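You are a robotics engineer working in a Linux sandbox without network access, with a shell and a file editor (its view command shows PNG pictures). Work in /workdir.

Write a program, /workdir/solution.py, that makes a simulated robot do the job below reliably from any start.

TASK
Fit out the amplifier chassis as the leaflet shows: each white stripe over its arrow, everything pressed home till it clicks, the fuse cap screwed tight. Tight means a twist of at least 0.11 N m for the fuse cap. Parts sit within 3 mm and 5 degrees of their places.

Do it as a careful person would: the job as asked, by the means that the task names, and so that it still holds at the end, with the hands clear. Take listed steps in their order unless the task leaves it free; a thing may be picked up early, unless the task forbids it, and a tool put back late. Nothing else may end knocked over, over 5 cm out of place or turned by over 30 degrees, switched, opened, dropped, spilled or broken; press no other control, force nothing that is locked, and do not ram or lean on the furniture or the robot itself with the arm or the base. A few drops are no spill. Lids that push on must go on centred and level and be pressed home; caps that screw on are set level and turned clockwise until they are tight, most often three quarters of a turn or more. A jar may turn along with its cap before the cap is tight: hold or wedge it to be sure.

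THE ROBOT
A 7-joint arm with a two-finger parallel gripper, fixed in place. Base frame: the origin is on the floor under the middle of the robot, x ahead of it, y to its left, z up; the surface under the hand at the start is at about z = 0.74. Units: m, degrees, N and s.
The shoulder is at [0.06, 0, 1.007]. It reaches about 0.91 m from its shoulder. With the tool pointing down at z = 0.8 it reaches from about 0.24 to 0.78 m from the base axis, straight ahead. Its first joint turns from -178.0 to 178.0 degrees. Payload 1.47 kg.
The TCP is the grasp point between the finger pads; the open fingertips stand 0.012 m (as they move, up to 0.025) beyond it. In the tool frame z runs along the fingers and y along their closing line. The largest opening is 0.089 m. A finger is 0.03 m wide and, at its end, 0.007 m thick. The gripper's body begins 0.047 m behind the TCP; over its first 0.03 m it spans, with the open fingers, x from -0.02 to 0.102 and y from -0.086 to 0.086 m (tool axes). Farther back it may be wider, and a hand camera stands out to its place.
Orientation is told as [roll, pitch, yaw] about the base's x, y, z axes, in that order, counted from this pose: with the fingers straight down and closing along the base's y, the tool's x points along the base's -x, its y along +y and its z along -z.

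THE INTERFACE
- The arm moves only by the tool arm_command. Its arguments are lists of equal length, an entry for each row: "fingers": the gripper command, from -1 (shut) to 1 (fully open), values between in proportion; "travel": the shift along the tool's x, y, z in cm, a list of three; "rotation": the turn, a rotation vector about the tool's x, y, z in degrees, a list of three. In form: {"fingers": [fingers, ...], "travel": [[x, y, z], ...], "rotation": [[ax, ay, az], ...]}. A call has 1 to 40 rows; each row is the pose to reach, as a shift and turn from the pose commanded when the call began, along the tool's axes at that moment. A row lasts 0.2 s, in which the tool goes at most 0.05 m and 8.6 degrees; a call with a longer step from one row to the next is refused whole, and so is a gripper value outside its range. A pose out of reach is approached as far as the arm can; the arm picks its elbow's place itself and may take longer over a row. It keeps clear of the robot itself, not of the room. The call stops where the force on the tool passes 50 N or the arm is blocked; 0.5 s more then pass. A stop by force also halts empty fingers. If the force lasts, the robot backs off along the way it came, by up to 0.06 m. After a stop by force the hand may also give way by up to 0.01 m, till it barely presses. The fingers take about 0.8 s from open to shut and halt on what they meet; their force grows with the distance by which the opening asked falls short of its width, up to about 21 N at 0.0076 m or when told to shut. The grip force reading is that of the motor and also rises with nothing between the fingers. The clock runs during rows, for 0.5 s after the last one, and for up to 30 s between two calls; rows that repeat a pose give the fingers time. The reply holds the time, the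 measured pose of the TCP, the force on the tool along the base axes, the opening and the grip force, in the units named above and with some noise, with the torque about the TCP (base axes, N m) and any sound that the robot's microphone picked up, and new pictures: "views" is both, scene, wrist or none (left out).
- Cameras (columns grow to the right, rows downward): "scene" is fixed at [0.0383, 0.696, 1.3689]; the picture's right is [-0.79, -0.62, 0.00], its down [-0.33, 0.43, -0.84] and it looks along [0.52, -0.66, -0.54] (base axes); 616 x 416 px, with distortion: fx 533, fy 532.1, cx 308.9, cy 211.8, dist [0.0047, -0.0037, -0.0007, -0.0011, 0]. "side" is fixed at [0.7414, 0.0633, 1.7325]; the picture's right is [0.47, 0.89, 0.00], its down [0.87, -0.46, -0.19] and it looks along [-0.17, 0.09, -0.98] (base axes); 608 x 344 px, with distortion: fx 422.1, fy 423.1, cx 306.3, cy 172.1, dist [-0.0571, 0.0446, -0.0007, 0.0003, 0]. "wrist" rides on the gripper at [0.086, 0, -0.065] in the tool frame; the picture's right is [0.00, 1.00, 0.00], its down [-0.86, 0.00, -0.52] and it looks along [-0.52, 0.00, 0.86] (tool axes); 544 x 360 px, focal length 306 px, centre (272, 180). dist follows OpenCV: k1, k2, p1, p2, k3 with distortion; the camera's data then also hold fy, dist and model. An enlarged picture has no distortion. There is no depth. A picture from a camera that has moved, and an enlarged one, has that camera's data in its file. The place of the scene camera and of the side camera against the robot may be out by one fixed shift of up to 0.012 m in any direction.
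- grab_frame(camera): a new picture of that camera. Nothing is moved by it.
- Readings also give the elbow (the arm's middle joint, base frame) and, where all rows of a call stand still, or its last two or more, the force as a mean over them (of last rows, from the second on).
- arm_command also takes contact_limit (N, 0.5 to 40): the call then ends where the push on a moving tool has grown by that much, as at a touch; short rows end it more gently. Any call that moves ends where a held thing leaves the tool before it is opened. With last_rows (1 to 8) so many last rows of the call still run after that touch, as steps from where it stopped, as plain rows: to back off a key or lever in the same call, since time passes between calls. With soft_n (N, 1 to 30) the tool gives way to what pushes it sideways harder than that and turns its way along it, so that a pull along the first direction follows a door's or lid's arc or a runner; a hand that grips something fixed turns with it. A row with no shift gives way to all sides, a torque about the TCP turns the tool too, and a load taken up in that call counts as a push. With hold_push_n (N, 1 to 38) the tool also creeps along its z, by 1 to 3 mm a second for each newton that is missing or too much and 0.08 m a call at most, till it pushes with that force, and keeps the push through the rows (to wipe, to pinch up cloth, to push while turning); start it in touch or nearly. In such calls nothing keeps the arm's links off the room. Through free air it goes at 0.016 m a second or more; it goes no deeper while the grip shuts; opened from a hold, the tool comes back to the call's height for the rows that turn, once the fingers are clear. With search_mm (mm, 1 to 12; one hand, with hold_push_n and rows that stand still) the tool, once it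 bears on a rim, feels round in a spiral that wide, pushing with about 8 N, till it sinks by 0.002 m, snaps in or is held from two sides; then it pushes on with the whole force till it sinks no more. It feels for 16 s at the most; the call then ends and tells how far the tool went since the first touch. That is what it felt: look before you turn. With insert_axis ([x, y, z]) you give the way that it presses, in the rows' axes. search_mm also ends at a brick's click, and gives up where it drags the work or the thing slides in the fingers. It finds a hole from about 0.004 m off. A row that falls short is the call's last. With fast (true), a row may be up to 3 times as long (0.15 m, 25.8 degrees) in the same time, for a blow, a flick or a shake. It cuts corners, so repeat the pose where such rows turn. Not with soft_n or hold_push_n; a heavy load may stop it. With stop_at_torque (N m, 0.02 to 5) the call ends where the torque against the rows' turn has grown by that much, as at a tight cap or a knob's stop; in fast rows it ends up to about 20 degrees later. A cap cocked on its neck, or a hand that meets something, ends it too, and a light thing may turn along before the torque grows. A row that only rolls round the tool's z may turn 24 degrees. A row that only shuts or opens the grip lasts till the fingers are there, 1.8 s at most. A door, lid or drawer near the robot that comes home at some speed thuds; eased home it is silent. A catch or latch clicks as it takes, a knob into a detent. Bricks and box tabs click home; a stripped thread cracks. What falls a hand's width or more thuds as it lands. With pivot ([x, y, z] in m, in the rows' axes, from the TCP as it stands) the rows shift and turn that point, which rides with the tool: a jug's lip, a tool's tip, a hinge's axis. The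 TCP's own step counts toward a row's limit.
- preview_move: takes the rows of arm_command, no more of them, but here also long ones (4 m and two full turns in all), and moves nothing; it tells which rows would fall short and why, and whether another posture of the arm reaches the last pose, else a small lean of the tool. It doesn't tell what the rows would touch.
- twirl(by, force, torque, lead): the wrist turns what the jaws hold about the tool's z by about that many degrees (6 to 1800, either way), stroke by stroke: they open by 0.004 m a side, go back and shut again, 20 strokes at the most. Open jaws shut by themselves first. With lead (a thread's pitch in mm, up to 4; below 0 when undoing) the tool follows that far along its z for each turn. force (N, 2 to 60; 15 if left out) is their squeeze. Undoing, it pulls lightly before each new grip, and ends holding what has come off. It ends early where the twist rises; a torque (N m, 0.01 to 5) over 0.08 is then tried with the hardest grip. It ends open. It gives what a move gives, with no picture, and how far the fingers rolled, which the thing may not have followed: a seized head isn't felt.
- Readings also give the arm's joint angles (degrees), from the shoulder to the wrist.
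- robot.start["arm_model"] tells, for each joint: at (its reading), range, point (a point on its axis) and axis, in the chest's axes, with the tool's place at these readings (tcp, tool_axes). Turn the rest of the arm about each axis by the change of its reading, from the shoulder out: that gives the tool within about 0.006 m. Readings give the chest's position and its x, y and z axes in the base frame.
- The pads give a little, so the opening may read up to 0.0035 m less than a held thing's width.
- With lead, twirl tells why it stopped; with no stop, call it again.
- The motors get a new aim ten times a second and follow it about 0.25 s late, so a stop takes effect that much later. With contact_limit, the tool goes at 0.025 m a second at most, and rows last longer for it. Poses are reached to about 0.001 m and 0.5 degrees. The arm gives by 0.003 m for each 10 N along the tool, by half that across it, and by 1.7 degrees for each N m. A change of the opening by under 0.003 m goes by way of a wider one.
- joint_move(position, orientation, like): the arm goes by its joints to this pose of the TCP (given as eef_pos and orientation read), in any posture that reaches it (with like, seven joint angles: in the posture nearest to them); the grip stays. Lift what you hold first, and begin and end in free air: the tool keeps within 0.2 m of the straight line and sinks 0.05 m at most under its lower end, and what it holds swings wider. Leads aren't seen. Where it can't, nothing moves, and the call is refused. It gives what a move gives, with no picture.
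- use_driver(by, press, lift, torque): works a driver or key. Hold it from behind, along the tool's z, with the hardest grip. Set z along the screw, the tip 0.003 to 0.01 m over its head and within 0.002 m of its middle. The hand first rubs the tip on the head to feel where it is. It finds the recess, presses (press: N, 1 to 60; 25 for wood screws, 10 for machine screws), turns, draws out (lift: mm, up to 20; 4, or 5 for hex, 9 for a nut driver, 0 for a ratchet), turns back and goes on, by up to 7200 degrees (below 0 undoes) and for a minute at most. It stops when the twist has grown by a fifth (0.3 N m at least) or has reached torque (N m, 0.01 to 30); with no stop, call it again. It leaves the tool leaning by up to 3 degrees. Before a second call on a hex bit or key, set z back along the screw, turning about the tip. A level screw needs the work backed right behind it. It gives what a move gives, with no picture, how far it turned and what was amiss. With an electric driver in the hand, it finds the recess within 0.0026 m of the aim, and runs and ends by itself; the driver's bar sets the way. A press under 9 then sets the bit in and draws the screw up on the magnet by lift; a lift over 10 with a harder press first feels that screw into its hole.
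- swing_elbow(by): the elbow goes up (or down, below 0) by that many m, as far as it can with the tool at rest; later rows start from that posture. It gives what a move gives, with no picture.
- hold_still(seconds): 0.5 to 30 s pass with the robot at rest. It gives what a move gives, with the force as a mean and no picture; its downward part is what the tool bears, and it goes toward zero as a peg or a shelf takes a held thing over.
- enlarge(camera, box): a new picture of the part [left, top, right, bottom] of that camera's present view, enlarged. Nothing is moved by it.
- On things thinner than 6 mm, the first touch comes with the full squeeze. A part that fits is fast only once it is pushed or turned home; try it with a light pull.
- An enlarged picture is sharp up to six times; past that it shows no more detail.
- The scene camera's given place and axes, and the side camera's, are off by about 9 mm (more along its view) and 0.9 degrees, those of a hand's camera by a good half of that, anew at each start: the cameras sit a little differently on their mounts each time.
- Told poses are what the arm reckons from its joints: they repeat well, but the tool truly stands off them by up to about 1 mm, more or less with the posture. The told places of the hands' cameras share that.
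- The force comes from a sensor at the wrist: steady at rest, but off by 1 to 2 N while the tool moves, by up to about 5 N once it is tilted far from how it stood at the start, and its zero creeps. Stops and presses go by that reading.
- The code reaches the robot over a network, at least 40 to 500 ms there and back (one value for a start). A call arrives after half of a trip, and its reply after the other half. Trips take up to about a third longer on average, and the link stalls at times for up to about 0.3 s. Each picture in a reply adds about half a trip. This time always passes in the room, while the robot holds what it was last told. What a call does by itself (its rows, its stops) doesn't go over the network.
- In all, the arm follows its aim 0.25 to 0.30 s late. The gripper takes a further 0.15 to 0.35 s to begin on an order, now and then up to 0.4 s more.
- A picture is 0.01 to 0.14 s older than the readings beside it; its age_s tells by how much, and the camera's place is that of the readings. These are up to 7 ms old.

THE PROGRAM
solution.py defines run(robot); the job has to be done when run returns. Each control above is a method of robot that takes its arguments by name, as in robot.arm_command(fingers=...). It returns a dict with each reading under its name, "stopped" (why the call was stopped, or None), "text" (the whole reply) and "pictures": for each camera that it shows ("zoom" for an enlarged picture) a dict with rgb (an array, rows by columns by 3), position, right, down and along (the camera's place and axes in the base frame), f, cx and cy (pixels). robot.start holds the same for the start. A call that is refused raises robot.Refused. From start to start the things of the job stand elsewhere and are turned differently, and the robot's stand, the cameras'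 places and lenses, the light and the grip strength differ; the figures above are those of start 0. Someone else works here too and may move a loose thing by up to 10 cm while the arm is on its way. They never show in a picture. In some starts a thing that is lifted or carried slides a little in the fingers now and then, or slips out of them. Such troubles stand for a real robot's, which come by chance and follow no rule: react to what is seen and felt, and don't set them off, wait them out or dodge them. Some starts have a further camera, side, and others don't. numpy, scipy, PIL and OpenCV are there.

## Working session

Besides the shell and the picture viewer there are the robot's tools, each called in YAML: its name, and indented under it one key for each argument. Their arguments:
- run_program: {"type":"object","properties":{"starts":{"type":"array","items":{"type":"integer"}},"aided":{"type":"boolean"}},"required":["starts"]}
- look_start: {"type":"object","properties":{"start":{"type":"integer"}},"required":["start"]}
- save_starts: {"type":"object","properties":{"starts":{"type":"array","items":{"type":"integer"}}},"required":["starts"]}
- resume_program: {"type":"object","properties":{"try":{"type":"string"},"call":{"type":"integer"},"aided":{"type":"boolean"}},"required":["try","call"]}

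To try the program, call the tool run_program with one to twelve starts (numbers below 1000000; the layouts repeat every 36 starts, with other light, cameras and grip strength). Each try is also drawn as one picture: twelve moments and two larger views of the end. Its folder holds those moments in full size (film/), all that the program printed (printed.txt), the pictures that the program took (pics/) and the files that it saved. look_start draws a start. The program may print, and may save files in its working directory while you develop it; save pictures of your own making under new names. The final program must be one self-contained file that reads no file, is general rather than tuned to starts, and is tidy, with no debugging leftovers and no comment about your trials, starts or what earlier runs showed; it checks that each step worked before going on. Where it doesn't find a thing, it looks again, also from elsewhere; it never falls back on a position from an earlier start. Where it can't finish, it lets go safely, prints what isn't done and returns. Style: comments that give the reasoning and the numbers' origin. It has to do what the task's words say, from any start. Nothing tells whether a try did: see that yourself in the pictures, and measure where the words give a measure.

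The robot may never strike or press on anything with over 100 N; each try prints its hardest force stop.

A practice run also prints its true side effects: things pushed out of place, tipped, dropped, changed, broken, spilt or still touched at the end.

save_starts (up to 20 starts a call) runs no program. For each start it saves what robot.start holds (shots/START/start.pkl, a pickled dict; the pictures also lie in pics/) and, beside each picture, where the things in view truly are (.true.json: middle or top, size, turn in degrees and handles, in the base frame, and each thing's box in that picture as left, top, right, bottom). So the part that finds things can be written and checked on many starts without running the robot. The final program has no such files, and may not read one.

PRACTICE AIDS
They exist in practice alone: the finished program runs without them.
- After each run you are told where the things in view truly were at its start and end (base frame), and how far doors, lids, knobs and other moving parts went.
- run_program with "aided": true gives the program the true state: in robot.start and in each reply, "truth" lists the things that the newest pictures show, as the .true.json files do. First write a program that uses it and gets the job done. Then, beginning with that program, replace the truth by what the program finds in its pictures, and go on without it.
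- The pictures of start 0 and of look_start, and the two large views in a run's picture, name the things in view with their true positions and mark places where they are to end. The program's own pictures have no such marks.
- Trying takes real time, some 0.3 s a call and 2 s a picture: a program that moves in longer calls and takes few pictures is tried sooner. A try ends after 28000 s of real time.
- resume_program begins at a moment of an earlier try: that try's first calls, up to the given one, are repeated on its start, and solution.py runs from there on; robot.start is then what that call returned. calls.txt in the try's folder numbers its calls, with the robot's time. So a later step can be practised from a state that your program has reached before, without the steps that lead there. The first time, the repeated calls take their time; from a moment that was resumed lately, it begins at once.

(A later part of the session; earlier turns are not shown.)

```bash
cd /workdir && cat src/d_relief.py src/e_arm.py src/g_bench.py
```

```text
# ---------------------------------------------------------------- everything on the table

def relief(views):
    """Points on whatever rises above the table, by stereo between neighbouring pictures taken from above.

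    Only edges and print give points; that is enough to keep the hand away from the things that bear them.
    """
    grains = []
    for view in views:
        # Contrast is evened out locally, because the arm's shadow falls elsewhere in each picture.
        light = cv2.resize(tones(view)[..., 0], None, fx=0.5, fy=0.5, interpolation=cv2.INTER_AREA)
        detail = light - cv2.GaussianBlur(light, (7, 7), 2)
        grains.append(np.nan_to_num(detail / np.sqrt(cv2.blur(detail**2, (3, 3)) + 0.03**2), nan=9))
    size = grains[0].shape[::-1]
    edge = corners((0, 0), size).astype(np.float32)
    # Depths from the floor to 0.15 m under the camera, in steps of under a pixel between next neighbours.
    steps = np.arange(120)
    nearness = np.interp(steps, steps[[0, -1]], (1 / 1.25, 1 / 0.15))
    clouds = []
    for view, grain in zip(views, grains):
        support = np.zeros((len(steps),) + grain.shape, np.float32)
        for i in np.argsort([norm(view.eye - other.eye) for other in views])[1:6]:
            seen = (views[i].project(view.eye + view.rays(2 * edge + 0.5) / nearness[:, None, None]) - 0.5) / 2
            for layer, there in zip(support, seen.astype(np.float32)):
                warped = cv2.warpPerspective(grains[i], cv2.getPerspectiveTransform(there, edge), size, borderValue=9)
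                # A neighbour that disagrees counts for nothing, since the point may be hidden from it.
                layer += np.maximum(0.7 - cv2.blur((warped - grain)**2, (5, 5)), 0)
        best = support.argmax(0).clip(1, len(steps) - 2)
        before, at, after = (np.take_along_axis(support, best[None] + k, 0)[0] for k in (-1, 0, 1))
        rival = (support * (abs(steps[:, None, None] - best) > 3)).max(0)
        sure = (at > 0.8) & (at > rival + 0.35) & (abs(grain) > 0.5) & (grain < 9)
        depth = 1 / np.interp(best + vertex(before, at, after), steps, nearness)
        points = view.eye + view.rays(2 * np.argwhere(sure)[:, ::-1] + 0.5) * depth[sure][:, None]
        # Leads and cloth lie lower than this, and so do most errors of points on the table itself.
        clouds.append(points[points[:, 2] > TABLE + 0.012])
    # A point counts if two more pictures give one within 6 mm of it.
    points = np.vstack(clouds)
    votes = sum(KDTree(cloud).query(points, distance_upper_bound=0.006)[0] < 1 for cloud in clouds)
    points = points[votes >= 3]
    # Stereo puts a halo round things. A point at which the pictures show the bare mat is part of that.
    return points[colour_map(views, points, "mat") < 0.3]


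def find_stands(views, region):
    """The two stands, each as its kind and pose."""
    step = norm(region[0, 1] - region[0, 0])
    places = region + (TABLE + STAND_TOP) * UP
    wood = colour_map(views, places, "wood")
    spots = lattice(0.16, 0.16, step)
    scores = []
    # The floor has the colour of wood too, so there must be none right round the stand.
    for angle in range(0, 180, 3):
        beyond = (abs(apply(spin(-angle), spots)[..., :2]) - STAND_HALF).max(-1)
        inside, outside = beyond < 0, (beyond > 0.004) & (beyond < 0.02)
        scores.append(cv2.filter2D(wood, -1, inside / inside.sum() - outside / outside.sum()))
    score, angle = np.max(scores, 0), 3 * np.argmax(scores, 0)
    stands = []
    for peak in map(tuple, peaks(score - 0.3, int(0.1 / step), 4)):
        near, fits = views_of(views, places[peak], 8), []
        for kind, turn in ((PLAIN_STAND, 0), (FUSE_STAND, 0), (FUSE_STAND, 180)):
            guess = pose(places[peak], (angle[peak] + turn) * UP)
            where, share = fit_part(near, kind, guess, (5, 5, 0.1, 0.01, 0.01, 3))
            fits.append((share * score[peak], kind, where))
        stands.append(best_of(fits))
    return [(kind, where) for share, kind, where in sorted(stands, key=lambda entry: -entry[0])[:2] if share > 0.15]


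def leaflet(points):
    """Points all over the leaflet, an A3 card that leans at 60 degrees; its top lies beyond the survey's sight."""
    points = points[points[:, 2] > TABLE + 0.07][::3]
    best = points[:0]
    for slope in pose(TABLE * UP) @ spin(np.arange(360)) @ pose(turn=(0, -60, 0)):
        # The slope's x runs up the card, so the points on the card share their z.
        local = apply(inv(slope), points)
        layer = np.bincount((local[:, 2] / 0.008 + 400).astype(int), minlength=1).argmax()
        on = local[abs(local[:, 2] / 0.008 + 399.5 - layer) < 0.7]
        if len(on) > max(len(best), 60):
            best, card = on, slope
    if not len(best):
        return best
    (left, right), depth = np.percentile(best[:, 1], (1, 99)), np.median(best[:, 2])
    # Its upper part is added, from 0.1 m up the card to a little beyond its edges.
    middle = (0.21 - depth / np.tan(np.radians(60)), (left + right) / 2, depth)
    return apply(card, lattice(0.11, (right - left) / 2 + 0.01, 0.003).reshape(-1, 3) + middle)


# ---------------------------------------------------------------- the arm

class Setback(Exception):
    """A step did not work out; the job goes on from whatever is seen then."""


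SHOULDER = np.array([0.06, 0, 1.007])
HAND_DOWN = np.diag([-1.0, 1, -1, 1])
# A row may go 0.05 m and 8.6 degrees; these leave room for rounding.
ROW_SHIFT, ROW_TURN = 0.047, 8.2


class Kinematics:
    """The arm as robot.start describes it, for whole stacks of poses. Joint angles are in degrees."""

    def __init__(self, start):
        model = start["arm_model"]
        self.at = np.array(model["at"])
        self.points = np.add(model["point"], start["chest position"])
        self.axes = unit(model["axis"])
        self.tool = frame(np.add(model["tcp"], start["chest position"]), model["tool_axes"][2], model["tool_axes"][0])

    def forward(self, joints):
        """The tool's poses, and a point on each joint's axis with that axis."""
        T, points, axes = np.tile(np.eye(4), (len(joints), 1, 1)), [], []
        for angle, point, axis in zip((joints - self.at).T, self.points, self.axes):
            points.append(T[:, :3, :3] @ point + T[:, :3, 3])
            axes.append(T[:, :3, :3] @ axis)
            T = T @ pose(point, np.outer(angle, axis))
            T[:, :3, 3] -= T[:, :3, :3] @ point
        return T @ self.tool, np.stack(points, 1), np.stack(axes, 1)

    def solve(self, goals):
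        """Joint angles for these poses with the elbow up (third joint at 0); NaN where there are none."""
        joints = np.tile([0.0, 25, 0, 85, 0, 70, 0], (len(goals), 1))
        joints[:, 0] = bearing(goals[:, :3, 3] - 0.2 * goals[:, :3, 2] - SHOULDER)
        tools, _, axes = self.forward(joints)
        have, want = tools[:, :3, 0], goals[:, :3, 0]
        joints[:, 6] = np.degrees(np.arctan2((np.cross(have, want) * axes[:, 6]).sum(1), (have * want).sum(1)))
        unsolved = np.arange(len(goals))
        for _ in range(25):
            # Damped least squares, in which a radian counts as 0.25 m.
            tools, points, axes = self.forward(joints[unsolved])
            twist = np.cross(tools[:, :3, :3], goals[unsolved, :3, :3], axis=1).sum(2) / 2
            error = np.c_[goals[unsolved, :3, 3] - tools[:, :3, 3], 0.25 * twist]
            slopes = np.concatenate([np.cross(axes, tools[:, None, :3, 3] - points), 0.25 * axes], 2)
            slopes[:, 2] = 0
            step = slopes @ np.linalg.solve(slopes.transpose(0, 2, 1) @ slopes + 1e-4 * np.eye(6), error[..., None])
            step = np.degrees(step[..., 0])
            joints[unsolved] += step * 25 / np.maximum(abs(step).max(1, keepdims=True), 25)
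            # The elbow is straight at 23 degrees, and must not fold over.
            joints[:, 3] = np.maximum(joints[:, 3], 26)
            unsolved = unsolved[norm(error, axis=1) > 0.0003]
            if not len(unsolved):
                break
        joints[:, 6] = wrap(joints[:, 6])
        joints[unsolved] = np.nan
        return joints


def rows_between(a, b):
    """How many rows it takes to get from pose a to pose b."""
    change = inv(a) @ b
    return np.maximum(norm(change[..., :3, 3], axis=-1) / ROW_SHIFT, norm(turn_of(change), axis=-1) / ROW_TURN)


def line(a, b, count):
    """That many evenly spaced poses after a, up to b."""
    change, shares = inv(a) @ b, np.arange(1, count + 1)[:, None] / count
    return a @ pose(shares * change[:3, 3], shares * turn_of(change))


class Arm:
    """The robot's controls in terms of poses in the base frame."""

    def __init__(self, robot):
        self.robot, self.kinematics = robot, Kinematics(robot.start)
        self.opening, self.clicked = FULL_OPENING, False
        self.note(robot.start)

    def note(self, reply):
        turn = Rotation.from_euler("xyz", reply["orientation"], degrees=True).as_rotvec(degrees=True)
        self.pose = pose(reply["eef_pos"], turn) @ HAND_DOWN
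        self.width, self.joints = reply["width"], np.array(reply["joint angles"])
        self.force, self.stopped, self.text = np.array(reply["contact_force"]), reply["stopped"], reply["text"]
        self.clicked |= bool(re.search(r"heard:[^|\n]*(snap|click)", self.text))

    def rows(self, poses):
        """Rows count from the pose last commanded. Counting them from the measured one takes out standing errors."""
        change = inv(self.pose) @ poses
        return dict(fingers=[2 * self.opening / FULL_OPENING - 1] * len(poses),
                    travel=(100 * change[:, :3, 3]).tolist(), rotation=turn_of(change).tolist())

    def follow(self, legs):
        """Goes along finely spaced paths in as few rows as it can. Tells whether it arrived."""
        rows = []
        for leg in legs:
            way, at = np.r_[0, np.cumsum(rows_between(leg[:-1], leg[1:]))], 0
            while way[at] < way[-1]:
                at = max(at + 1, np.searchsorted(way, way[at] + 0.9) - 1)
                rows.append(leg[at])
            # The arm lags by more than a row: waiting at each corner keeps it from cutting that corner.
            rows += [leg[-1]] if way[-1] > 0.1 else []
        rows, hitches = np.array(rows + [legs[-1][-1]]), 0
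        while len(rows) and hitches < 3:
            # The rotation vectors of one call have to stay short of half a turn.
            turned = norm(turn_of(inv(self.pose) @ rows), axis=1) > 160
            count = min(np.r_[turned, True].argmax(), 40)
            self.note(self.robot.arm_command(**self.rows(rows[:count])))
            if self.stopped and "short" not in self.text:
                return False
            gaps = rows_between(self.pose, rows[:count])
            arrived = gaps[-1] < 0.2
            hitches += not arrived
            rows = rows[count:] if arrived else np.r_[line(self.pose, rows[gaps.argmin()], 3), rows[gaps.argmin():]]
            self.raise_elbow()
        return not len(rows)

    def raise_elbow(self):
        """The elbow drifts sideways in long moves, which uses up the last joint's range; this brings it back up."""
        postures = np.r_[self.kinematics.solve(self.pose[None]), [self.joints]]
        wanted, now = self.kinematics.forward(np.nan_to_num(postures))[1][:, 3, 2]
        if abs(postures[0, 6] - postures[1, 6]) > 15 and wanted - now > 0.01:
            self.note(self.robot.swing_elbow(by=wanted - now - 0.003))

    def move(self, goal, pace=1.0, via=(), **options):
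        """Straight moves at this share of the full speed, each with a row to come to rest. Tells whether it arrived."""
        poses, stops = [], [self.pose, *via, goal]
        for start, end in zip(stops, stops[1:]):
            poses += [*line(start, end, min(int(rows_between(start, end) / pace) + 1, 40 // len(stops[1:]) - 1)), end]
        self.note(self.robot.arm_command(**self.rows(np.array(poses)), **options))
        return not self.stopped and rows_between(self.pose, goal) < 0.2

    def set_opening(self, opening):
        self.opening = float(np.clip(opening, 0, FULL_OPENING))
        self.note(self.robot.arm_command(**self.rows(self.pose[None])))

    def by_joints(self, goal):
        """Goes to a pose in free air, and into the posture that the kinematics here assume."""
        like = np.nan_to_num(self.kinematics.solve(goal[None])[0]).clip(-170, 170)
        angles = Rotation.from_matrix((goal @ HAND_DOWN)[:3, :3]).as_euler("xyz", degrees=True)
        try:
            self.note(self.robot.joint_move(position=goal[:3, 3].tolist(), orientation=angles.tolist(), like=like.tolist()))
        except self.robot.Refused:
            return False
        return not self.stopped

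    def picture(self, point=None, half=0.0):
        """The hand camera's picture, or the part of it within half (m) of a point, enlarged."""
        if point is None:
            return self.robot.grab_frame(camera="wrist")["pictures"]["wrist"]
        lens = self.robot.start["pictures"]["wrist"]
        size, local = np.array(lens["rgb"].shape[1::-1]), apply(inv(self.pose @ CAMERA), point)
        reach = size / 2 * np.clip(half * lens["f"] / local[2] / (size[1] / 2), 1 / 6, 1)
        middle = np.clip(size / 2 + lens["f"] * local[:2] / local[2], reach, size - reach)
        box = np.r_[middle - reach, middle + reach].round().astype(int)
        return self.robot.enlarge(camera="wrist", box=box.tolist())["pictures"]["zoom"]


# ---------------------------------------------------------------- what is known of the bench

class Part:
    """A loose part. Its frame has x up while it lies, and x on the stripe once it stands and is aligned."""

    def __init__(self, kind, where):
        self.kind, self.pose = kind, where
        self.aligned, self.pressed, self.fitted = not kind.keyed, False, False

    @property
    def middle(self):
        return self.kind.middle(self.pose)

    @property
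    def upright(self):
        return tilt_of(self.pose) < 12


class Place:
    """Somewhere to put a part: what it is, the part's pose there for each spin, and how far it sinks past the rim."""

    def __init__(self, name, where, entry, hover=HOVER, attitude=np.eye(4)):
        self.name, self.pose, self.entry, self.hover = name, where, entry, hover
        self.poses = where @ SPINS @ attitude


# The leaflet's steps: the part, where it goes, the height of its foot when home, and how far it sinks to get there.
STEPS = [(FUSE, "holder", HOLDER, 0.059, 0.0185),
         (CAP, "thread", HOLDER, 0.073, 0.0045),
         (CAPACITOR, "socket", SOCKETS[0], 0.060, 0.012),
         (SHORT, "socket", SOCKETS[1], 0.060, 0.012),
         (SHORT, "socket", SOCKETS[2], 0.060, 0.012),
         (SHIELD, "socket", SOCKETS[1], 0.058, 0.014),
         (TALL, "socket", SOCKETS[3], 0.060, 0.012),
         (TALL, "socket", SOCKETS[4], 0.060, 0.012),
         (RECTIFIER, "socket", SOCKETS[5], 0.060, 0.012)]


@functools.cache
def surface_of(kind):
    return kind.skin(0.0013)


def lid_of(box):
    """Points on the top of a box, close enough to leave no cell of a terrain out."""
    low, high = np.array(box)
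    return lattice(*(high - low)[:2] / 2, 0.0013).reshape(-1, 3) + np.r_[(low + high)[:2] / 2, high[2]]


def off_base(point):
    """The bench begins 0.24 m from the shoulder's axis; what shows nearer than that is the robot's own stand."""
    return norm((point - SHOULDER)[:2]) > 0.23


class Bench:
    """The chassis, the stands and the parts, and as points all else that stands about."""

    def __init__(self):
        self.chassis, self.stands, self.parts = None, [], []
        self.clutter = self.clearings = np.zeros((0, 3))
        self.letdowns = []

    def seat(self, step):
        kind, name, (x, y, _), height, entry = step
        # The shield has to come in over the top of its valve.
        hover = SHORT.length + 0.028 if kind is SHIELD else HOVER
        return Place(name, self.chassis @ pose((x, y, height), -90 * UP), entry, hover)

    def boxes(self):
        return [(self.chassis, box) for box in CHASSIS_BOXES] + [(where, STAND_BOX) for _, where in self.stands]

    def move_chassis(self, where):
        """Notes a new pose of the chassis; the parts in it go along."""
        for part in self.parts:
            if part.pressed:
                part.pose = where @ inv(self.chassis) @ part.pose
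        self.chassis = where

    def in_lane(self, distance, points, margin=0.005):
        """Which of the points the chassis would run into if it slid by this distance along its y."""
        (left, front, _), (right, back, top) = CHASSIS_BOXES[0]
        ends = (back, back + distance) if distance > 0 else (CHASSIS_BOXES[1][0][1] + distance, front)
        return box_distance(self.chassis, ((left, ends[0], 0), (right, ends[1], top)), points) < margin

    def rim(self, part):
        """The height of the rim of the hole that a part is sunk in, or 0."""
        return max([where[2, 3] + box[1][2] for where, box in self.boxes() if box_distance(where, box, part.pose[:3, 3]) == 0
                    and part.upright], default=0.0)

    def settle(self, part):
        """Pictures tell heights to 2 mm only, so a part that seems to rest on the table or in a stand is put just there."""
        kind, tilt = part.kind, tilt_of(part.pose)
        if tilt < 1.5:
            part.pose, tilt = pose(part.middle) @ spin(bearing(part.pose[:3, 0])) @ pose(-kind.length / 2 * UP), 0
        sunk = (0.003 if kind is FUSE else STAND_TOP - PIN_LENGTH) * (self.rim(part) > 0)
        error = TABLE + sunk + kind.foot_height(tilt) - part.pose[2, 3]
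        part.pose = raised(part.pose, error * (-0.003 < error < 0.006))

    def terrain(self, without=()):
        points = [apply(where, lid_of(box)) for where, box in self.boxes()]
        points += [apply(part.pose, surface_of(part.kind)) for part in self.parts if part not in without]
        points += [self.clutter + shift for shift in lattice(0.002, 0.002, 0.002).reshape(-1, 3)]
        return Terrain(self.chassis[:3, 3], np.vstack(points))

    def vacant(self, places, user=None):
        """Those of the places at which no part stands, other than the user."""
        feet = [part.pose[:2, 3] for part in self.parts if part is not user]
        return [place for place in places if all(norm(place[:2, 3] - foot) > 0.02 for foot in feet)]

    def holes(self, user):
        """The free holes of the stands, in which a valve rests on its base."""
        holes = [where @ pose(hole - PIN_LENGTH * UP) for kind, where in self.stands for hole in kind.holes]
        return [Place("hole", hole, PIN_LENGTH) for hole in self.vacant(holes, user)]

    def spots(self, kind, terrain, lying):
        """Bare places on the mat, within easy reach, at which a part may be set down, standing or lying."""
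        attitude = frame((-kind.length / 2, 0, kind.radius), (1, 0, 0), UP) if lying else np.eye(4)
        places = []
        for spot in sorted(self.clearings[::7], key=lambda spot: abs(norm(spot - SHOULDER) - 0.58)):
            if len(places) < 8 and all(norm(spot - place.pose[:3, 3]) > 0.05 for place in places):
                if terrain.crowding(spot + circle(0.04, 0.012), 0) == 0:
                    places.append(Place("mat", pose(spot), 0.004, attitude=attitude))
        return places

    def explain(self, part):
        """Stereo makes things up to 7 mm fatter than they are; points that near a part are the part itself."""
        self.clutter = self.clutter[part.kind.distance(part.pose, self.clutter) > 0.012]

    def take_stock(self, views):
        """Finds the stands, the parts that are not fitted yet, and the clutter, in pictures taken from above."""
        region = lattice(0.48, 0.48, 0.004) + self.chassis[:3, 3] * (1, 1, 0)
        self.stands, self.clutter = find_stands(views, region), relief(views)
        for where, box in self.boxes():
            self.clutter = self.clutter[box_distance(where, box, self.clutter) > 0.009]
        self.parts = [part for part in self.parts if part.pressed]
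        for part in self.parts:
            self.explain(part)
        bulk = KDTree(self.clutter)
        found = []
        for kind in self.missing():
            rests = [(0, TABLE + 0.001)] + [(90, TABLE)] * kind.keyed
            if kind is FUSE:
                guesses = [where @ FUSE_IN_STAND for stand, where in self.stands if stand is FUSE_STAND]
                # It hardly shows from the survey's height, so its hole is given the benefit of the doubt, once.
                found += [(0.5, kind, guess) for guess in guesses]
            else:
                fits = search(views, kind, region, rests, lambda point: off_base(point) and bulk.query(point, [10])[0][0] < 0.028)
                found += [(score, kind, where) for score, where in fits]
        self.adopt(found, 0.45)
        for kind in self.missing():
            # It may lean on something, lie on the chassis or a stand, or be too low to show in the relief.
            rests = [(tilt, TABLE + 0.001) for tilt in (0, 30, 50, 70, 90, 110, 180)]
            rests += [(90, TABLE + STAND_TOP), (90, TABLE + 0.055), (90, TABLE + 0.068), (0, TABLE + 0.064)]
            found += [(score, kind, where) for score, where in search(views, kind, region, rests, off_base)]
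        self.adopt(found, 0.25)
        self.clutter = np.vstack([self.clutter, leaflet(self.clutter)])
        mat = colour_map(views, region + TABLE * UP, "mat")
        self.clearings = region[cv2.erode(mat, disc(0.05 / 0.004), borderValue=0) > 0.4] + TABLE * UP

    def missing(self):
        kinds = [step[0] for step in STEPS]
        return [kind for kind in dict.fromkeys(kinds) if sum(part.kind is kind for part in self.parts) < kinds.count(kind)]

    def adopt(self, found, least):
        """Takes the best finds as parts: no two in one place, and warier of places where a close look found nothing."""
        def trust(entry):
            score, kind, where = entry
            return score * 0.7**sum(other is kind and norm(spot - kind.middle(where)) < 0.02 for other, spot in self.letdowns)

        for _, kind, where in sorted(filter(lambda entry: trust(entry) > least, found), key=trust, reverse=True):
            core = apply(where, np.outer((0.2, 0.5, 0.8), kind.length * UP))
            if kind in self.missing() and all(part.kind.distance(part.pose, core).min() > 0.5 * kind.radius for part in self.parts):
                self.parts.append(Part(kind, where))
                self.explain(self.parts[-1])
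```

```bash
cd /workdir && cat src/f_plan.py
```

```text
# ---------------------------------------------------------------- planning

class Terrain:
    """The height of all that is in the hand's way, and the same with everything grown sideways by each margin."""

    STEP, HALF = 0.002, 0.7
    MARGINS = (0, 0.002, 0.004, 0.008, 0.012, 0.018)
    # What a pose costs if it clears none of the margins, the first only, and so on. One unit of cost is about as
    # bad as a strained joint; an extra regrasp costs 3.
    COSTS = np.array([np.inf, 7, 3.5, 1.5, 0.6, 0.2, 0])

    def __init__(self, centre, points):
        self.origin, self.size = centre[:2] - self.HALF, round(2 * self.HALF / self.STEP)
        heights = np.full((self.size, self.size), TABLE, np.float32)
        np.maximum.at(heights, self.cells(points), points[:, 2])
        self.layers = np.dstack([cv2.dilate(heights, disc(margin / self.STEP)) for margin in self.MARGINS])

    def cells(self, points):
        index = ((points[..., :2] - self.origin) / self.STEP).astype(np.int32).clip(0, self.size - 1)
        return index[..., 0], index[..., 1]

    def crowding(self, points, headroom):
        """The cost of each set of points for how near it comes to things. It is as free all the way up from there."""
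        return self.COSTS[(self.layers[self.cells(points)] < points[..., 2:] - headroom).all(-2).sum(-1)]

    def hidden(self, eyes, points):
        """For each eye, the share of the points that it cannot see."""
        sight = unit(eyes[:, None] - points)[:, :, None] * np.geomspace(0.012, 0.2, 16)[:, None] + points[:, None]
        return (self.layers[self.cells(sight)][..., 2] > sight[..., 2]).any(-1).mean(-1)


def disc(radius):
    return (norm(lattice(radius, radius, 1), axis=-1) <= radius + 0.3).astype(np.uint8)


def strain(joints):
    """A cost for postures near the arm's limits, a straight elbow or a straight wrist; infinite beyond them."""
    shoulder, elbow, forearm, wrist, roll = joints[..., 1], joints[..., 3], *abs(np.moveaxis(joints[..., 4:], -1, 0))
    cost = (1.5 * ramp(roll, 110, 165) + 1.5 * ramp(elbow, 155, 174) + ramp(elbow, 50, 26) + 1.5 * ramp(forearm, 55, 110)
            + ramp(wrist, 15, 3) + 2 * ramp(shoulder, -45, -68))
    possible = (roll < 165) & (elbow < 174) & (forearm < 110) & (shoulder > -68) & (joints[..., 5] > -80)
    return np.where(possible, cost, np.inf)


@functools.cache
def grasps_of(kind):
    """Ways to hold a part, as tool poses in its frame, each with a cost for how poorly it holds, and its lean.

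    The pads always lie along the part. The hand leans from coming down its axis (0) through square to it (90),
    with the camera on the side of the part's top (above 0) or of its foot.
    """
    tip = fingertip(kind.width)
    pad = box_skin(((-PAD_HALF, kind.width / 2, PAD_BACK), (PAD_HALF, kind.width / 2, tip)), 0.001)
    rest = hand_points(kind.width)
    rest = rest[rest[:, 2] < -0.035]
    enough = min(0.026, 0.85 * np.ptp(kind.grip))
    grasps, costs, leans = [], [], []
    for lean in [0] + [side * lean for lean in (7, 15, 25, 35, 45, 55, 65, 75, 90, 110, 130) for side in (1, -1)]:
        sin, cos = np.sin(np.radians(lean)), np.cos(np.radians(lean))
        corner, middle = np.array([np.sign(sin * cos) * PAD_HALF, 0, tip]), np.array([0, 0, tip - PAD_HALF])
        full = PAD_HALF * (abs(sin) + abs(cos))
        # How far the pads' foremost corner reaches past the axis. Round a lying part the table limits that.
        for depth in [full] + [0.8 * kind.radius, 0.35 * kind.radius] * (abs(lean) > 30):
            for height in np.arange(kind.grip[0] + 0.0001, kind.grip[1] + 0.013, 0.004 if kind.length < 0.04 else 0.0068):
                anchor = corner + (middle - corner) * depth / full
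                grasp = pose(height * UP) @ HAND_DOWN @ pose(turn=(0, lean, 0)) @ pose(-anchor)
                x, _, z = apply(grasp, pad).T
                touching = z[(abs(x) < 0.0007) & (z < kind.grip[1])]
                if len(touching) < 2 or touching.min() < kind.grip[0] or np.ptp(touching) < 0.2 * enough:
                    continue
                # Pads that reach down to a base lie unevenly, across the step between it and the body.
                on_base = kind.keyed and z.min() < BASE[1][0] / 1000 + 0.001
                if kind.distance(np.eye(4), apply(grasp, rest)).min() > 0.004:
                    grasps.append(grasp)
                    leans.append(lean)
                    costs.append(4 * ramp(np.ptp(touching), enough, 0) + 1.5 * ramp(depth, 0.014, 0.004) + 2.5 * on_base
                                 + 8 * (height - kind.grip[0]) + 0.3 * (lean != 0))
    return np.array(grasps), np.array(costs), np.array(leans)


def leaning(lean):
    """The hand pointing down and by so much towards x, with the camera on that side and the fingers shutting along y."""
    return pose(turn=(0, -lean, 0)) @ spin(180) @ HAND_DOWN


def low_hands(leans, opening):
    """Hands that lean by these angles, each with the lowest edge of its fingertips at the origin."""
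    return np.array([leaning(lean) @ pose((PAD_HALF * (lean > 0), 0, -fingertip(opening))) for lean in leans])


SPINS = spin(np.arange(0, 360, 15))
ONE_SPIN = np.r_[0, np.full(len(SPINS) - 1, np.inf)]
# The hand stops at least this high over where it is to grasp or let go, to take a last look.
HOVER = 0.045
# How much wider than a part the fingers open: as a rule, where there is little room, and to let go.
ROOMY, NARROW, RELEASE = 0.012, 0.005, 0.007
HANDLE_OPENING = HANDLE_WIDTH + 0.02
# A pick that costs more than this has no room to spare and is poor in other ways too, or has failed before.
AWKWARD = 11


def span(kind, hold):
    """How wide a part is between the pads: its length if it is held by its ends."""
    return kind.length if abs(hold[2, 1]) > 0.9 else kind.width


def hover_over(kind):
    """How high over a grasp the fingertips are clear of a part of this kind, even if it has been moved under them."""
    return max(HOVER, kind.length - 0.02)


class Planner:
    """Weighs poses and ways of the hand by the room round them and by the arm's posture.

    duds: poses of the hand at which something has gone wrong; those like them are avoided.
    """

    def __init__(self, kinematics, terrain, duds):
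        self.kinematics, self.terrain, self.duds = kinematics, terrain, duds

    def crowding(self, tools, joints, body, headroom):
        """The hand (body: points in the tool frame) and the forearm against the terrain."""
        costs = []
        for part in np.array_split(np.arange(len(tools)), len(tools) // 200 + 1):
            elbow, wrist = self.kinematics.forward(joints[part])[1][:, 3:5].transpose(1, 0, 2)
            # The wrist and forearm are within 0.06 m of the line from the fifth joint to the elbow.
            ball = np.vstack([circle(0.06, 0, 12), circle(0.042, -0.042, 8), [-0.06 * UP]])
            forearm = [(wrist + share * (elbow - wrist))[:, None] + ball for share in (0, 0.15, 0.3, 0.5)]
            costs.append(self.terrain.crowding(np.concatenate([apply(tools[part], body)] + forearm, 1), headroom))
        return np.concatenate(costs)

    def effort(self, tools, opening, hover=HOVER, headroom=0.0015):
        """The cost of coming straight down from hover onto each of these poses; infinite if it cannot be done."""
        shape, tools = tools.shape[:-2], tools.reshape(-1, 4, 4)
        costs, lean = np.full(len(tools), np.inf), 180 - tilt_of(tools)
        tips = np.vstack([corners(*box) for box in finger_boxes(opening)])
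        rest = np.flatnonzero(lean < 78)
        rest = rest[np.isfinite(self.terrain.crowding(apply(tools[rest], tips), headroom))]
        if not len(rest):
            return costs.reshape(shape)
        joints = self.kinematics.solve(tools[rest])
        above = self.kinematics.solve(raised(tools[rest], hover))
        costs[rest] = np.maximum(strain(joints), strain(above)) + (lean[rest] / 55)**2
        costs[rest] += sum(3 * (rows_between(dud, tools[rest]) < 1.1) for dud in self.duds)
        fine = np.isfinite(costs[rest])
        costs[rest[fine]] += self.crowding(tools[rest[fine]], joints[fine], hand_points(opening), headroom)
        return costs.reshape(shape)

    def route(self, start, goal, body, floor):
        """The legs of a way: straight up, across by even joint motion, straight down. None if there is no way.

        floor: a height over which the TCP should keep on the way across, if it can.
        """
        lifts = np.array([0, 0.025, 0.05, 0.09, 0.14])
        ups, downs = (self.kinematics.solve(raised(end, lifts)) for end in (start, goal))

        def across(up, down, bow, count):
            # A bow draws the arm up and in on the way, to get over or round tall things.
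            shares = np.linspace(0, 1, count)[:, None]
            return ups[up] + shares * (downs[down] - ups[up]) + np.sin(np.pi * shares) * bow * np.array([0, -1, 0, 0.6, 0, 0, 0])

        best, choice = np.inf, None
        ways = itertools.product(range(len(lifts)), range(len(lifts)), (0, 8, 20, 40))
        for length, way in sorted((4 * (lifts[way[0]] + lifts[way[1]]) + way[2] / 50, way) for way in ways):
            joints = across(*way, 40)
            if length < best and np.isfinite(joints).all() and joints[:, 3].max() < 176:
                tools = self.kinematics.forward(joints)[0]
                cost = length + 2 * self.crowding(tools, joints, body, 0.005).max() + 40 * max(floor - tools[:, 2, 3].min(), 0)
                if cost < best:
                    cost += min(2 * self.crowding(tools, joints, body, 0.02).max(), 3)
                    best, choice = min((best, choice), (cost, way), key=lambda entry: entry[0])
        if choice is None:
            return None
        top, end = raised(start, lifts[choice[0]]), raised(goal, lifts[choice[1]])
        middle = self.kinematics.forward(across(*choice, 400))[0]
        return [np.r_[[start], line(start, top, 30)], np.r_[[top], middle[1:-1], [end]], np.r_[[end], line(end, goal, 30)]]

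    def vantage(self, start, points, wish):
        """The best pose from which to see these points. wish gives a cost for each direction to the camera."""
        grid = np.meshgrid(np.arange(0, 360, 15), (12, 25, 38, 50), np.arange(0, 360, 30), (0.21, 0.29))
        around, slant, roll, distance = (values.ravel() for values in grid)
        middle = points.mean(0)
        cameras = pose(middle) @ spin(around) @ pose(turn=np.outer(slant, (0, 1, 0))) @ spin(roll) @ raised(HAND_DOWN, distance)
        tools = cameras @ inv(CAMERA)
        costs = (self.effort(tools, FULL_OPENING, 0, 0.02) + wish(-cameras[:, :3, 2]) + rows_between(start, tools) / 25
                 + 5 * self.terrain.hidden(cameras[:, :3, 3], points) + 6 * distance)
        if not np.isfinite(costs).any():
            raise Setback("there is no place to look from")
        return tools[costs.argmin()]

    def picks(self, part):
        """All ways to pick a part up: tool poses in its frame, their costs, openings and leans, the cheapest first."""
        grasps, costs, leans = grasps_of(part.kind)
        # Round a lying part, the table leaves the fingers little freedom.
        lying = abs(tilt_of(part.pose) - 90) < 20
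        holds = (spin(np.r_[-20:21:10, 160:201:10]) if lying else SPINS)[:, None] @ grasps
        effort = functools.partial(self.effort, hover=hover_over(part.kind), headroom=0.1 * part.kind.radius)
        roomy = effort(part.pose @ holds, part.kind.width + ROOMY)
        narrow = np.full(roomy.shape, np.inf)
        narrow[roomy > 3] = effort(part.pose @ holds[roomy > 3], part.kind.width + NARROW) + 1.5
        costs, openings = np.minimum(roomy, narrow) + costs, part.kind.width + np.where(roomy <= narrow, ROOMY, NARROW)
        if lying and costs.min() > AWKWARD and part.kind.length < FULL_OPENING - 0.004:
            # Where it lies crosswise and far out, the hand can still take it by its two ends and lay it down nearer.
            askew = np.array([0, 0, -5, -5, 5, 5])[:, None]
            ends = pose(part.middle - 0.75 * part.kind.radius * UP) @ spin(bearing(part.pose[:3, 2]) + askew + [[90], [270]] * 3)
            ends = ends @ low_hands(np.arange(0, 63, 2), part.kind.length)
            by_ends = effort(ends, FULL_OPENING) + 4 + abs(askew) / 3
            if by_ends.min() < costs.min():
                holds, costs, leans = inv(part.pose) @ ends, by_ends, 180 - tilt_of(ends[0])
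                openings = np.full(costs.shape, FULL_OPENING)
        order = np.unravel_index(np.argsort(costs, None)[:np.isfinite(costs).sum()], costs.shape)
        return holds[order], costs[order], openings[order], leans[order[1]]

    def onward(self, kind, seat, places):
        """For a part that stands in each place, turned by each of the spins: the cost of taking it home from there."""
        grasps, costs, leans = grasps_of(kind)
        few = [np.where(leans == lean, costs, np.inf).argmin() for lean in set(leans[abs(leans) < 50])]
        holds = SPINS[:, None] @ grasps[few]
        finish = self.effort(seat.pose @ holds, kind.width + RELEASE, seat.hover) + costs[few]
        starts = [self.effort(place.pose @ holds, kind.width + ROOMY) for place in places]
        return [np.array([(np.roll(start, -turn, 0) + finish).min() for turn in range(len(SPINS))]) for start in starts]

    def onward_lying(self, kind, goals, places):
        """For a part that lies in each place, turned by each of the spins: the cost of standing it up in one of the goals."""
        grasps, costs, leans = grasps_of(kind)
        holds = spin(180 * (leans < 0)) @ grasps
        clear = apply(holds, corners(*finger_boxes(kind.width)[0]))[..., 0].min(1) > -0.85 * kind.radius
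        few = [np.where(clear & (leans == lean), costs, np.inf).argmin() for lean in set(leans[clear & (abs(leans) < 78)])]
        finish = self.effort(np.vstack([goal.poses for goal in goals])[:, None] @ holds[few], kind.width + RELEASE).min(0)
        starts = np.array([place.poses for place in places]).reshape(-1, len(SPINS), 1, 4, 4) @ holds[few]
        return (self.effort(starts, kind.width + ROOMY, headroom=0.1 * kind.radius) + costs[few] + finish).min(-1)

    def best_move(self, kind, picks, offers):
        """The cheapest pairing of a pick with a place, as (cost, pick's number, place, the part's pose there).

        offers: places, each with a further cost for each of the spins; infinite where that spin will not do.
        """
        holds, costs, _, leans = picks
        # Where the spin is free, the best few picks of each lean are choice enough.
        few = np.array([i for lean in set(leans) for i in np.flatnonzero(leans == lean)[:3]], int)
        best = (np.inf, None, None, None)
        for place, further in sorted(offers, key=lambda offer: offer[1].min()):
            turns = np.flatnonzero(np.isfinite(further))
            tried = few if len(turns) > 1 else np.arange(len(holds))
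            tried = tried[costs[tried] + further.min() < best[0]]
            if len(tried) and len(turns):
                tools = place.poses[turns, None] @ holds[tried]
                total = self.effort(tools, span(kind, holds[0]) + RELEASE, place.hover) + costs[tried] + further[turns, None]
                turn, pick = np.unravel_index(total.argmin(), total.shape)
                if total[turn, pick] < best[0]:
                    best = (total[turn, pick], tried[pick], place, place.poses[turns[turn]])
        return best

    def best_nudge(self, part, beside):
        """How to shift a lying part that cannot be picked up as it lies. beside: a planner that has it in its terrain.

        Returns the cost, the hand's first pose, its opening, how far it goes once shut, and the part's pose then.
        """
        kind, middle, axis = part.kind, part.middle, bearing(part.pose[:3, 2])
        hands, low, options = low_hands((0, 20, 35, 45, 50, 55, 62), 0.015), middle - 0.75 * kind.radius * UP, []
        for turn, flip, draw in itertools.product((20, -20, 40, -40, 55, -55), (0, 180), (0, 0.05)):
            # Wide open fingers that shut on it at a slant turn it into line with their pads, and can then draw it back.
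            shift = -draw * heading(axis + turn + flip)
            options.append((pose(low) @ spin(axis + turn + flip) @ hands, FULL_OPENING, shift, turn))
        for way, distance in itertools.product((0, 90, 180, 270), (0.035, 0.07)):
            # Shut fingers push it along, or roll it sideways.
            push, behind = heading(axis + way), 0.02 + (kind.radius if way % 180 else kind.length / 2)
            starts = pose(low - behind * push) @ spin(axis + np.arange(0, 360, 45))[:, None] @ hands
            options.append((starts.reshape(-1, 4, 4), 0.0, distance * push, 0))
        waist = surface_of(kind)[abs(surface_of(kind)[:, 0]) < 0.0007]
        best = (np.inf, None, None, None, None)
        for starts, opening, shift, turn in options:
            way = pose(middle + np.outer((0.5, 1), shift)) @ spin(np.array([0.5, 1]) * turn) @ pose(-middle) @ part.pose
            travel = shift + 0.012 * unit(shift) * (opening == 0)
            costs = beside.effort(starts, opening) + self.effort(pose(travel) @ starts, min(opening, kind.width + RELEASE))
            cost = costs.min() + min(self.terrain.crowding(apply(way, waist), 0).max(), 12) + abs(turn) / 30 + 15 * norm(shift)
            if cost < best[0]:
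                cost += np.r_[self.picks(Part(kind, way[1]))[1], np.inf][0]
                best = min(best, (cost, starts[costs.argmin()], opening, travel, way[1]), key=lambda entry: entry[0])
        return best

    def grips(self, chassis):
        """Ways to take the chassis by its handle: tool poses in its frame, and their costs."""
        grid = np.meshgrid((0, 0.01), (0, 0.01), (0, -6, 6, -11, 11), (0, -12, 12, -25, 25), (0, 180))
        aside, higher, roll, lean, turn = (values.ravel() for values in grid)
        tips = HANDLE + np.c_[aside, 0 * aside, higher]
        holds = pose(tips, np.c_[roll, lean, 0 * lean]) @ spin(turn) @ HAND_DOWN @ pose(-fingertip(HANDLE_WIDTH) * UP)
        return holds, self.effort(chassis @ holds, HANDLE_OPENING) + 60 * (aside + higher) + abs(roll) / 4 + abs(lean) / 20
```

```bash
cd /workdir && sed -n 1,270p src/h_job.py
```

```text
# ---------------------------------------------------------------- the job

class Lost(Setback):
    """Something is not where it was thought to be, so the bench has to be surveyed anew."""


def ahead(facing, reach):
    """The point on the table at this bearing and distance from the shoulder."""
    return np.r_[SHOULDER[:2], TABLE] + reach * heading(facing)


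def aimed(point, distance, lean, roll):
    """The tool pose that has the camera look at a point, with the hand leaning outwards and rolled by so much."""
    turned = spin(bearing(point - SHOULDER)) @ leaning(lean) @ spin(-roll)
    return pose(point - apply(turned @ CAMERA, distance * UP)) @ turned


# Where to try for a hole, the likeliest first: a honeycomb. The pads centre a part along y, so it spreads farther along x.
PROBES = np.array(sorted(((i + j / 2, 0.866 * j, 0) for i in range(-5, 6) for j in range(-2, 3)),
                         key=lambda spot: np.hypot(spot[0] / 1.7, spot[1]))[:23])


def recognise(views, part):
    """The score and pose that best fit close-ups of a part. It may sit askew, lie the other way round, or lie nearby."""
    kind, tilt = part.kind, tilt_of(part.pose)
    if part.upright:
        guess = pose(part.middle) @ spin(bearing(part.pose[:3, 0])) @ pose(-kind.length / 2 * UP)
        askew = examine(views, kind, part.pose, pose_doubt(30))
        fits = [examine(views, kind, guess, pose_doubt(0)), (0.85 * askew[0], askew[1])]
    else:
        guesses = part.pose, part.pose @ pose(kind.length * UP, (180, 0, 0))
        fits = [examine(views, kind, guess, pose_doubt(tilt_of(guess))) for guess in guesses]
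    if best_of(fits)[0] < 0.5 and not part.pressed and kind is not FUSE:
        rests = [(tilt * (not part.upright), part.pose[2, 3] - kind.foot_height(tilt)), (90, TABLE)]
        fits += search(views, kind, lattice(0.06, 0.06, 0.002) + part.middle * (1, 1, 0), rests, off_base)
    return best_of(fits)


class Fitter:
    """Does the job: it looks at a part, moves it one stage nearer home, and looks again until it is there."""

    def __init__(self, robot):
        self.robot, self.arm, self.bench = robot, Arm(robot), Bench()
        # The camera's true seat, the colour balance, and where the chassis was found.
        self.mount, self.balance, self.origin = np.eye(4), (0, 1), None
        # The part in the hand, and its pose in the tool frame.
        self.held, self.grip, self.duds = None, None, []

    def planner(self, *without):
        return Planner(self.arm.kinematics, self.bench.terrain(without + (self.held,)), self.duds)

    def go(self, goal):
        body = hand_points(max(self.arm.opening, self.arm.width))
        if self.held:
            body = np.vstack([body, apply(self.grip, self.held.kind.skin(0.008))])
        # An empty hand travels higher than any loose part stands, in case one has been moved into its way.
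        legs = self.planner().route(self.arm.pose, goal, body, TABLE + 0.13 * (not self.held))
        if legs is None:
            self.duds.append(goal)
            raise Setback("there is no clear way")
        arrived = self.arm.follow(legs)
        self.check_grip()
        if not arrived:
            self.duds.append(goal)
            raise Setback(f"the arm did not arrive ({self.arm.stopped})")

    # ------------------------------------------------------------ looking

    def view(self, point=None, half=0.0, subject=None):
        """A picture, in which the fingers and all parts in front of the subject count as unknown."""
        view = View(self.arm.picture(point, half), self.mount, self.balance, self.arm.width + 0.002 * bool(self.held))
        if subject:
            view.floor = self.bench.rim(subject)
            for part in self.bench.parts:
                if norm(part.middle - view.eye) < norm(subject.middle - view.eye) - 0.015:
                    view.hide(apply(part.pose, part.kind.skin(0.01)))
        return view

    def unfold(self):
        """Gets out of the starting posture, in which the wrist may be near the end of its range."""
        arm = self.arm
        arm.move(raised(arm.pose, max(1.08 - arm.pose[2, 3], 0)))
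        arm.move(arm.pose @ spin(-arm.joints[6]))
        arm.by_joints(arm.pose)

    def untwist(self):
        """Moves past a straight shoulder or wrist may leave the arm in a mirrored posture, near the ends of its joints."""
        arm = self.arm
        if abs(arm.joints[2]) > 70 or abs(arm.joints[4]) > 115:
            rest = aimed(ahead(bearing(self.bench.chassis[:3, 3] - SHOULDER), 0.5), 0.48, 31, 0)
            try:
                self.go(rest)
            except Setback:
                arm.move(raised(arm.pose, rest[2, 3] - arm.pose[2, 3]))
            if arm.pose[2, 3] > 1.05:
                arm.by_joints(rest)

    def sweep(self, facing):
        """Pictures straight down from 0.43 m, on three arcs round the robot, each a third of a picture on."""
        pictures, self.arm.opening = [], FULL_OPENING
        for arc, reach in enumerate((0.40, 0.58, 0.76)):
            for aside in np.linspace(-0.38, 0.38, 9)[::(-1)**arc]:
                self.go(aimed(ahead(facing + np.degrees(aside / reach), reach), 0.43, 31, 0))
                pictures.append(self.arm.picture())
        return pictures

    def circle_chassis(self, half):
        """Three views of all within half (m) of the chassis's middle, with the hand rolled differently in each."""
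        middle, views, self.arm.opening = apply(self.bench.chassis, SOCKET_TOP * UP), [], FULL_OPENING
        for lean, roll in ((15, -90), (25, 0), (15, 90)):
            self.go(aimed(middle, 0.36, lean, roll))
            views.append(self.view(middle, half))
        return views

    def first_survey(self):
        """Finds the chassis, calibrates the hand camera on its sockets, and takes stock of all round it."""
        bench = self.bench
        score, guess = best_of(spot_chassis(View(picture)) for picture in self.robot.start["pictures"].values())
        bench.chassis = guess if score > 0.6 else pose((0.55, 0, TABLE))
        self.unfold()
        for aside in (0, 45, -45, 0):
            facing = bearing(bench.chassis[:3, 3] - SHOULDER) + aside * (score < 0.6)
            views = [View(picture, opening=FULL_OPENING) for picture in self.sweep(facing)]
            score, guess = best_of(map(spot_chassis, views))
            bench.chassis = guess if score > 0.6 else bench.chassis
            if score > 0.6 and abs(wrap(bearing(guess[:3, 3] - SHOULDER) - facing)) < 10:
                break
        else:
            raise Setback("the chassis was not found")
        # The front row of sockets looks the same turned round, and a shield's top may pass for the sixth socket.
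        turned = bench.chassis @ pose(2 * SOCKETS[3] * (1, 1, 0)) @ spin(180)
        bench.chassis = max((calibrate(views, guess) for guess in (bench.chassis, turned)), key=lambda fit: fit[2])[0]
        # Only views with the hand rolled tell an error of the camera's seat from an error of the chassis pose.
        rolled = self.circle_chassis(0.13)
        bench.chassis, self.mount, agreed = calibrate(views + rolled, bench.chassis)
        if agreed < 12:
            raise Setback("the sockets were not seen clearly")
        self.balance, self.origin = colour_balance(views + rolled, bench.chassis), bench.chassis
        for view in views:
            view.balance, view.tones = self.balance, None
        bench.take_stock(views)

    def survey(self):
        pictures = self.sweep(bearing(self.bench.chassis[:3, 3] - SHOULDER))
        self.bench.take_stock([View(picture, self.mount, self.balance, FULL_OPENING) for picture in pictures])

    def close_up(self, part, earlier, side=None):
        """An enlarged picture of a part from a new direction, and if possible from the side with this bearing."""
        def wish(sights):
            cost = 2 * ramp(norm(sights[:, :2], axis=1), 0.4 if side is None else 0.6, 0.2)
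            cost += sum(3 * ramp(sights @ unit(view.eye - part.middle), 0.75, 1) for view in earlier)
            return cost if side is None else cost + 6 * ramp(abs(wrap(bearing(sights) - side)), 15, 100)

        self.arm.opening = FULL_OPENING
        spine = apply(part.pose, np.outer((0.3, 0.6, 0.9), part.kind.length * UP))
        self.go(self.planner(part).vantage(self.arm.pose, spine, wish))
        return self.view(part.middle, 0.55 * part.kind.length + 0.02, part)

    def locate(self, part):
        """Makes a part's pose exact from two close-ups, or three if in doubt, and finds the stripe of one that stands."""
        kind, views = part.kind, []
        for side in bearing(part.pose[:3, 0]) + np.array([0, 120, 240]):
            views.append(self.close_up(part, views, side if kind.keyed and part.upright else None))
            score, where = recognise(views, part) if len(views) > 1 else (0, None)
            if score > 0.45 or len(views) > 1 and score < 0.2 and not part.pressed:
                break
        # True parts score 0.37 and more; the fuse's empty hole, with its bright rim, scores up to 0.47.
        if score < (0.2 if part.pressed else 0.5 if kind is FUSE else 0.34):
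            self.bench.letdowns.append((kind, part.middle))
            part.pressed = False
            raise Lost(f"the {kind.name} is not where it was thought to be")
        part.pose = where
        self.bench.settle(part)
        self.bench.explain(part)
        if kind.keyed:
            part.aligned = part.upright and self.find_stripe(part, views)

    def find_stripe(self, part, views):
        """Turns the part's frame so that x is on the stripe, looking from further sides as needed."""
        kind, around = part.kind, np.arange(0, 360, 10)
        while True:
            facing = np.array([bearing(apply(inv(part.pose), view.eye)) for view in views])
            angles, contrasts = np.array([read_stripe(view, kind, part.pose) for view in views]).T
            # True stripes were measured at a contrast of 0.7 and more, highlights at up to 0.33.
            weights = ramp(contrasts, 0.35, 0.7) * np.cos(np.radians(angles - facing))**4
            angle = angles[weights.argmax()]
            if weights.max() > 0.2 or len(views) == 5:
                part.pose = part.pose @ spin(angle)
                return weights.max() > 0.03
            unseen = around[abs(wrap(around[:, None] - facing)).min(1).argmax()]
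            views.append(self.close_up(part, views, bearing(part.pose[:3, 0]) + (angle if weights.max() > 0 else unseen)))

    def sight(self, place, view):
        """How far a place is from where it was thought to be, as seen from here. The arm's own errors cancel in this."""
        if place.name == "hole":
            kind, where = min(self.bench.stands, key=lambda stand: norm(stand[1][:3, 3] - place.pose[:3, 3]))
            seen, share = fit_part([view], kind, where, (2, 2, 0.3, 0.1, 0.1, 0.5), (4, 3, 2, 1.5, 1))
            return (apply(seen @ inv(where), place.pose[:3, 3]) - place.pose[:3, 3]) * (1, 1, 0) * (share > 0.2)
        shifts, weights = [np.zeros(3)], [1e-9]
        for socket in self.bench.vacant(self.bench.chassis @ pose(SOCKETS), self.held) if place.name != "mat" else []:
            pixel = sight_socket(view, socket, 0.004)
            if pixel is not None:
                ray = view.rays(pixel)
                shifts.append(view.eye + ray * (socket[2, 3] - view.eye[2]) / ray[2] - socket[:3, 3])
                weights.append(1 / (norm(socket[:2, 3] - place.pose[:2, 3]) + 0.03)**2)
        return np.average(shifts, 0, weights)

    # ------------------------------------------------------------ choosing

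    def offers(self, part, seat, planner):
        """Where a part may go next, each place with what it would then still cost to bring it home, by spin."""
        kind, every = part.kind, np.ones(len(SPINS))
        offers = []
        if part.aligned:
            offers.append((seat, ONE_SPIN if kind.keyed else 0 * every))
        if kind.keyed:
            holes = self.bench.holes(part)
            for hole, onward in zip(holes, planner.onward(kind, seat, holes)):
                onward = np.minimum(onward, 10)
                offers.append((hole, 3 + (onward if part.aligned else onward.mean() * every)))
        if not kind.keyed and kind is not FUSE:
            offers += [(spot, 7 * every) for spot in self.bench.spots(kind, planner.terrain, lying=False)]
        if not part.upright:
            spots = self.bench.spots(kind, planner.terrain, lying=True)
            offers += zip(spots, 9 + planner.onward_lying(kind, [place for place, _ in offers], spots))
        return offers

    def select(self, kind):
        """Of the unfitted parts of this kind, the easiest to pick up; but one that needs room only gets harder, so it goes first."""
        parts = [part for part in self.bench.parts if part.kind is kind and not part.fitted]
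        if not parts:
            raise Lost(f"no {kind.name} was found")
        return min(parts, key=lambda part: np.r_[self.planner(part).picks(part)[1], -9][0] - 3 * part.upright - 99 * part.pressed)

    def best_slide(self, part):
        """How far to slide the chassis away from a part that it keeps the hand from: cost, distance, parts in the way."""
        bench, here, best = self.bench, self.bench.chassis, (np.inf, 0.0, [])
        if np.isinf(self.planner().grips(here)[1].min()):
            return best
        fixed = np.vstack([bench.clutter] + [apply(where, box_skin(STAND_BOX, 0.002)) for _, where in bench.stands])
        for distance in np.array([0.04, 0.06, 0.085, 0.11, 0.14]) * -np.sign(apply(inv(here), part.middle)[1]):
            others = [other for other in bench.parts
                      if not other.pressed and bench.in_lane(distance, apply(other.pose, surface_of(other.kind))).any()]
            cost = 3 + 40 * abs(distance) + 2 * len(others)
            # A handful of points is no more than the noise of the stereo.
            if cost > best[0] or bench.in_lane(distance, fixed).sum() > 20:
                break
            bench.move_chassis(here @ pose((0, distance, 0)))
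            planner = self.planner(part, *others)
            after = np.r_[planner.picks(part)[1], np.inf][0]
            if after > AWKWARD and not part.upright:
                after = min(after, planner.best_nudge(part, self.planner(*others))[0])
            bench.move_chassis(here)
            best = min(best, (cost + after, distance, others), key=lambda entry: entry[0])
        return best

    # ------------------------------------------------------------ handling

    def check_grip(self):
        if self.held and self.arm.width < self.held.kind.width / 2:
            name, self.held = self.held.kind.name, None
            raise Lost(f"the {name} slipped out of the fingers")

    def approach(self, part, hold, opening):
        """Brings the open fingers round a part, after a last look from just above it."""
        arm, kind, hover = self.arm, part.kind, hover_over(part.kind)
        arm.opening = opening
        self.go(raised(part.pose @ hold, hover))
```

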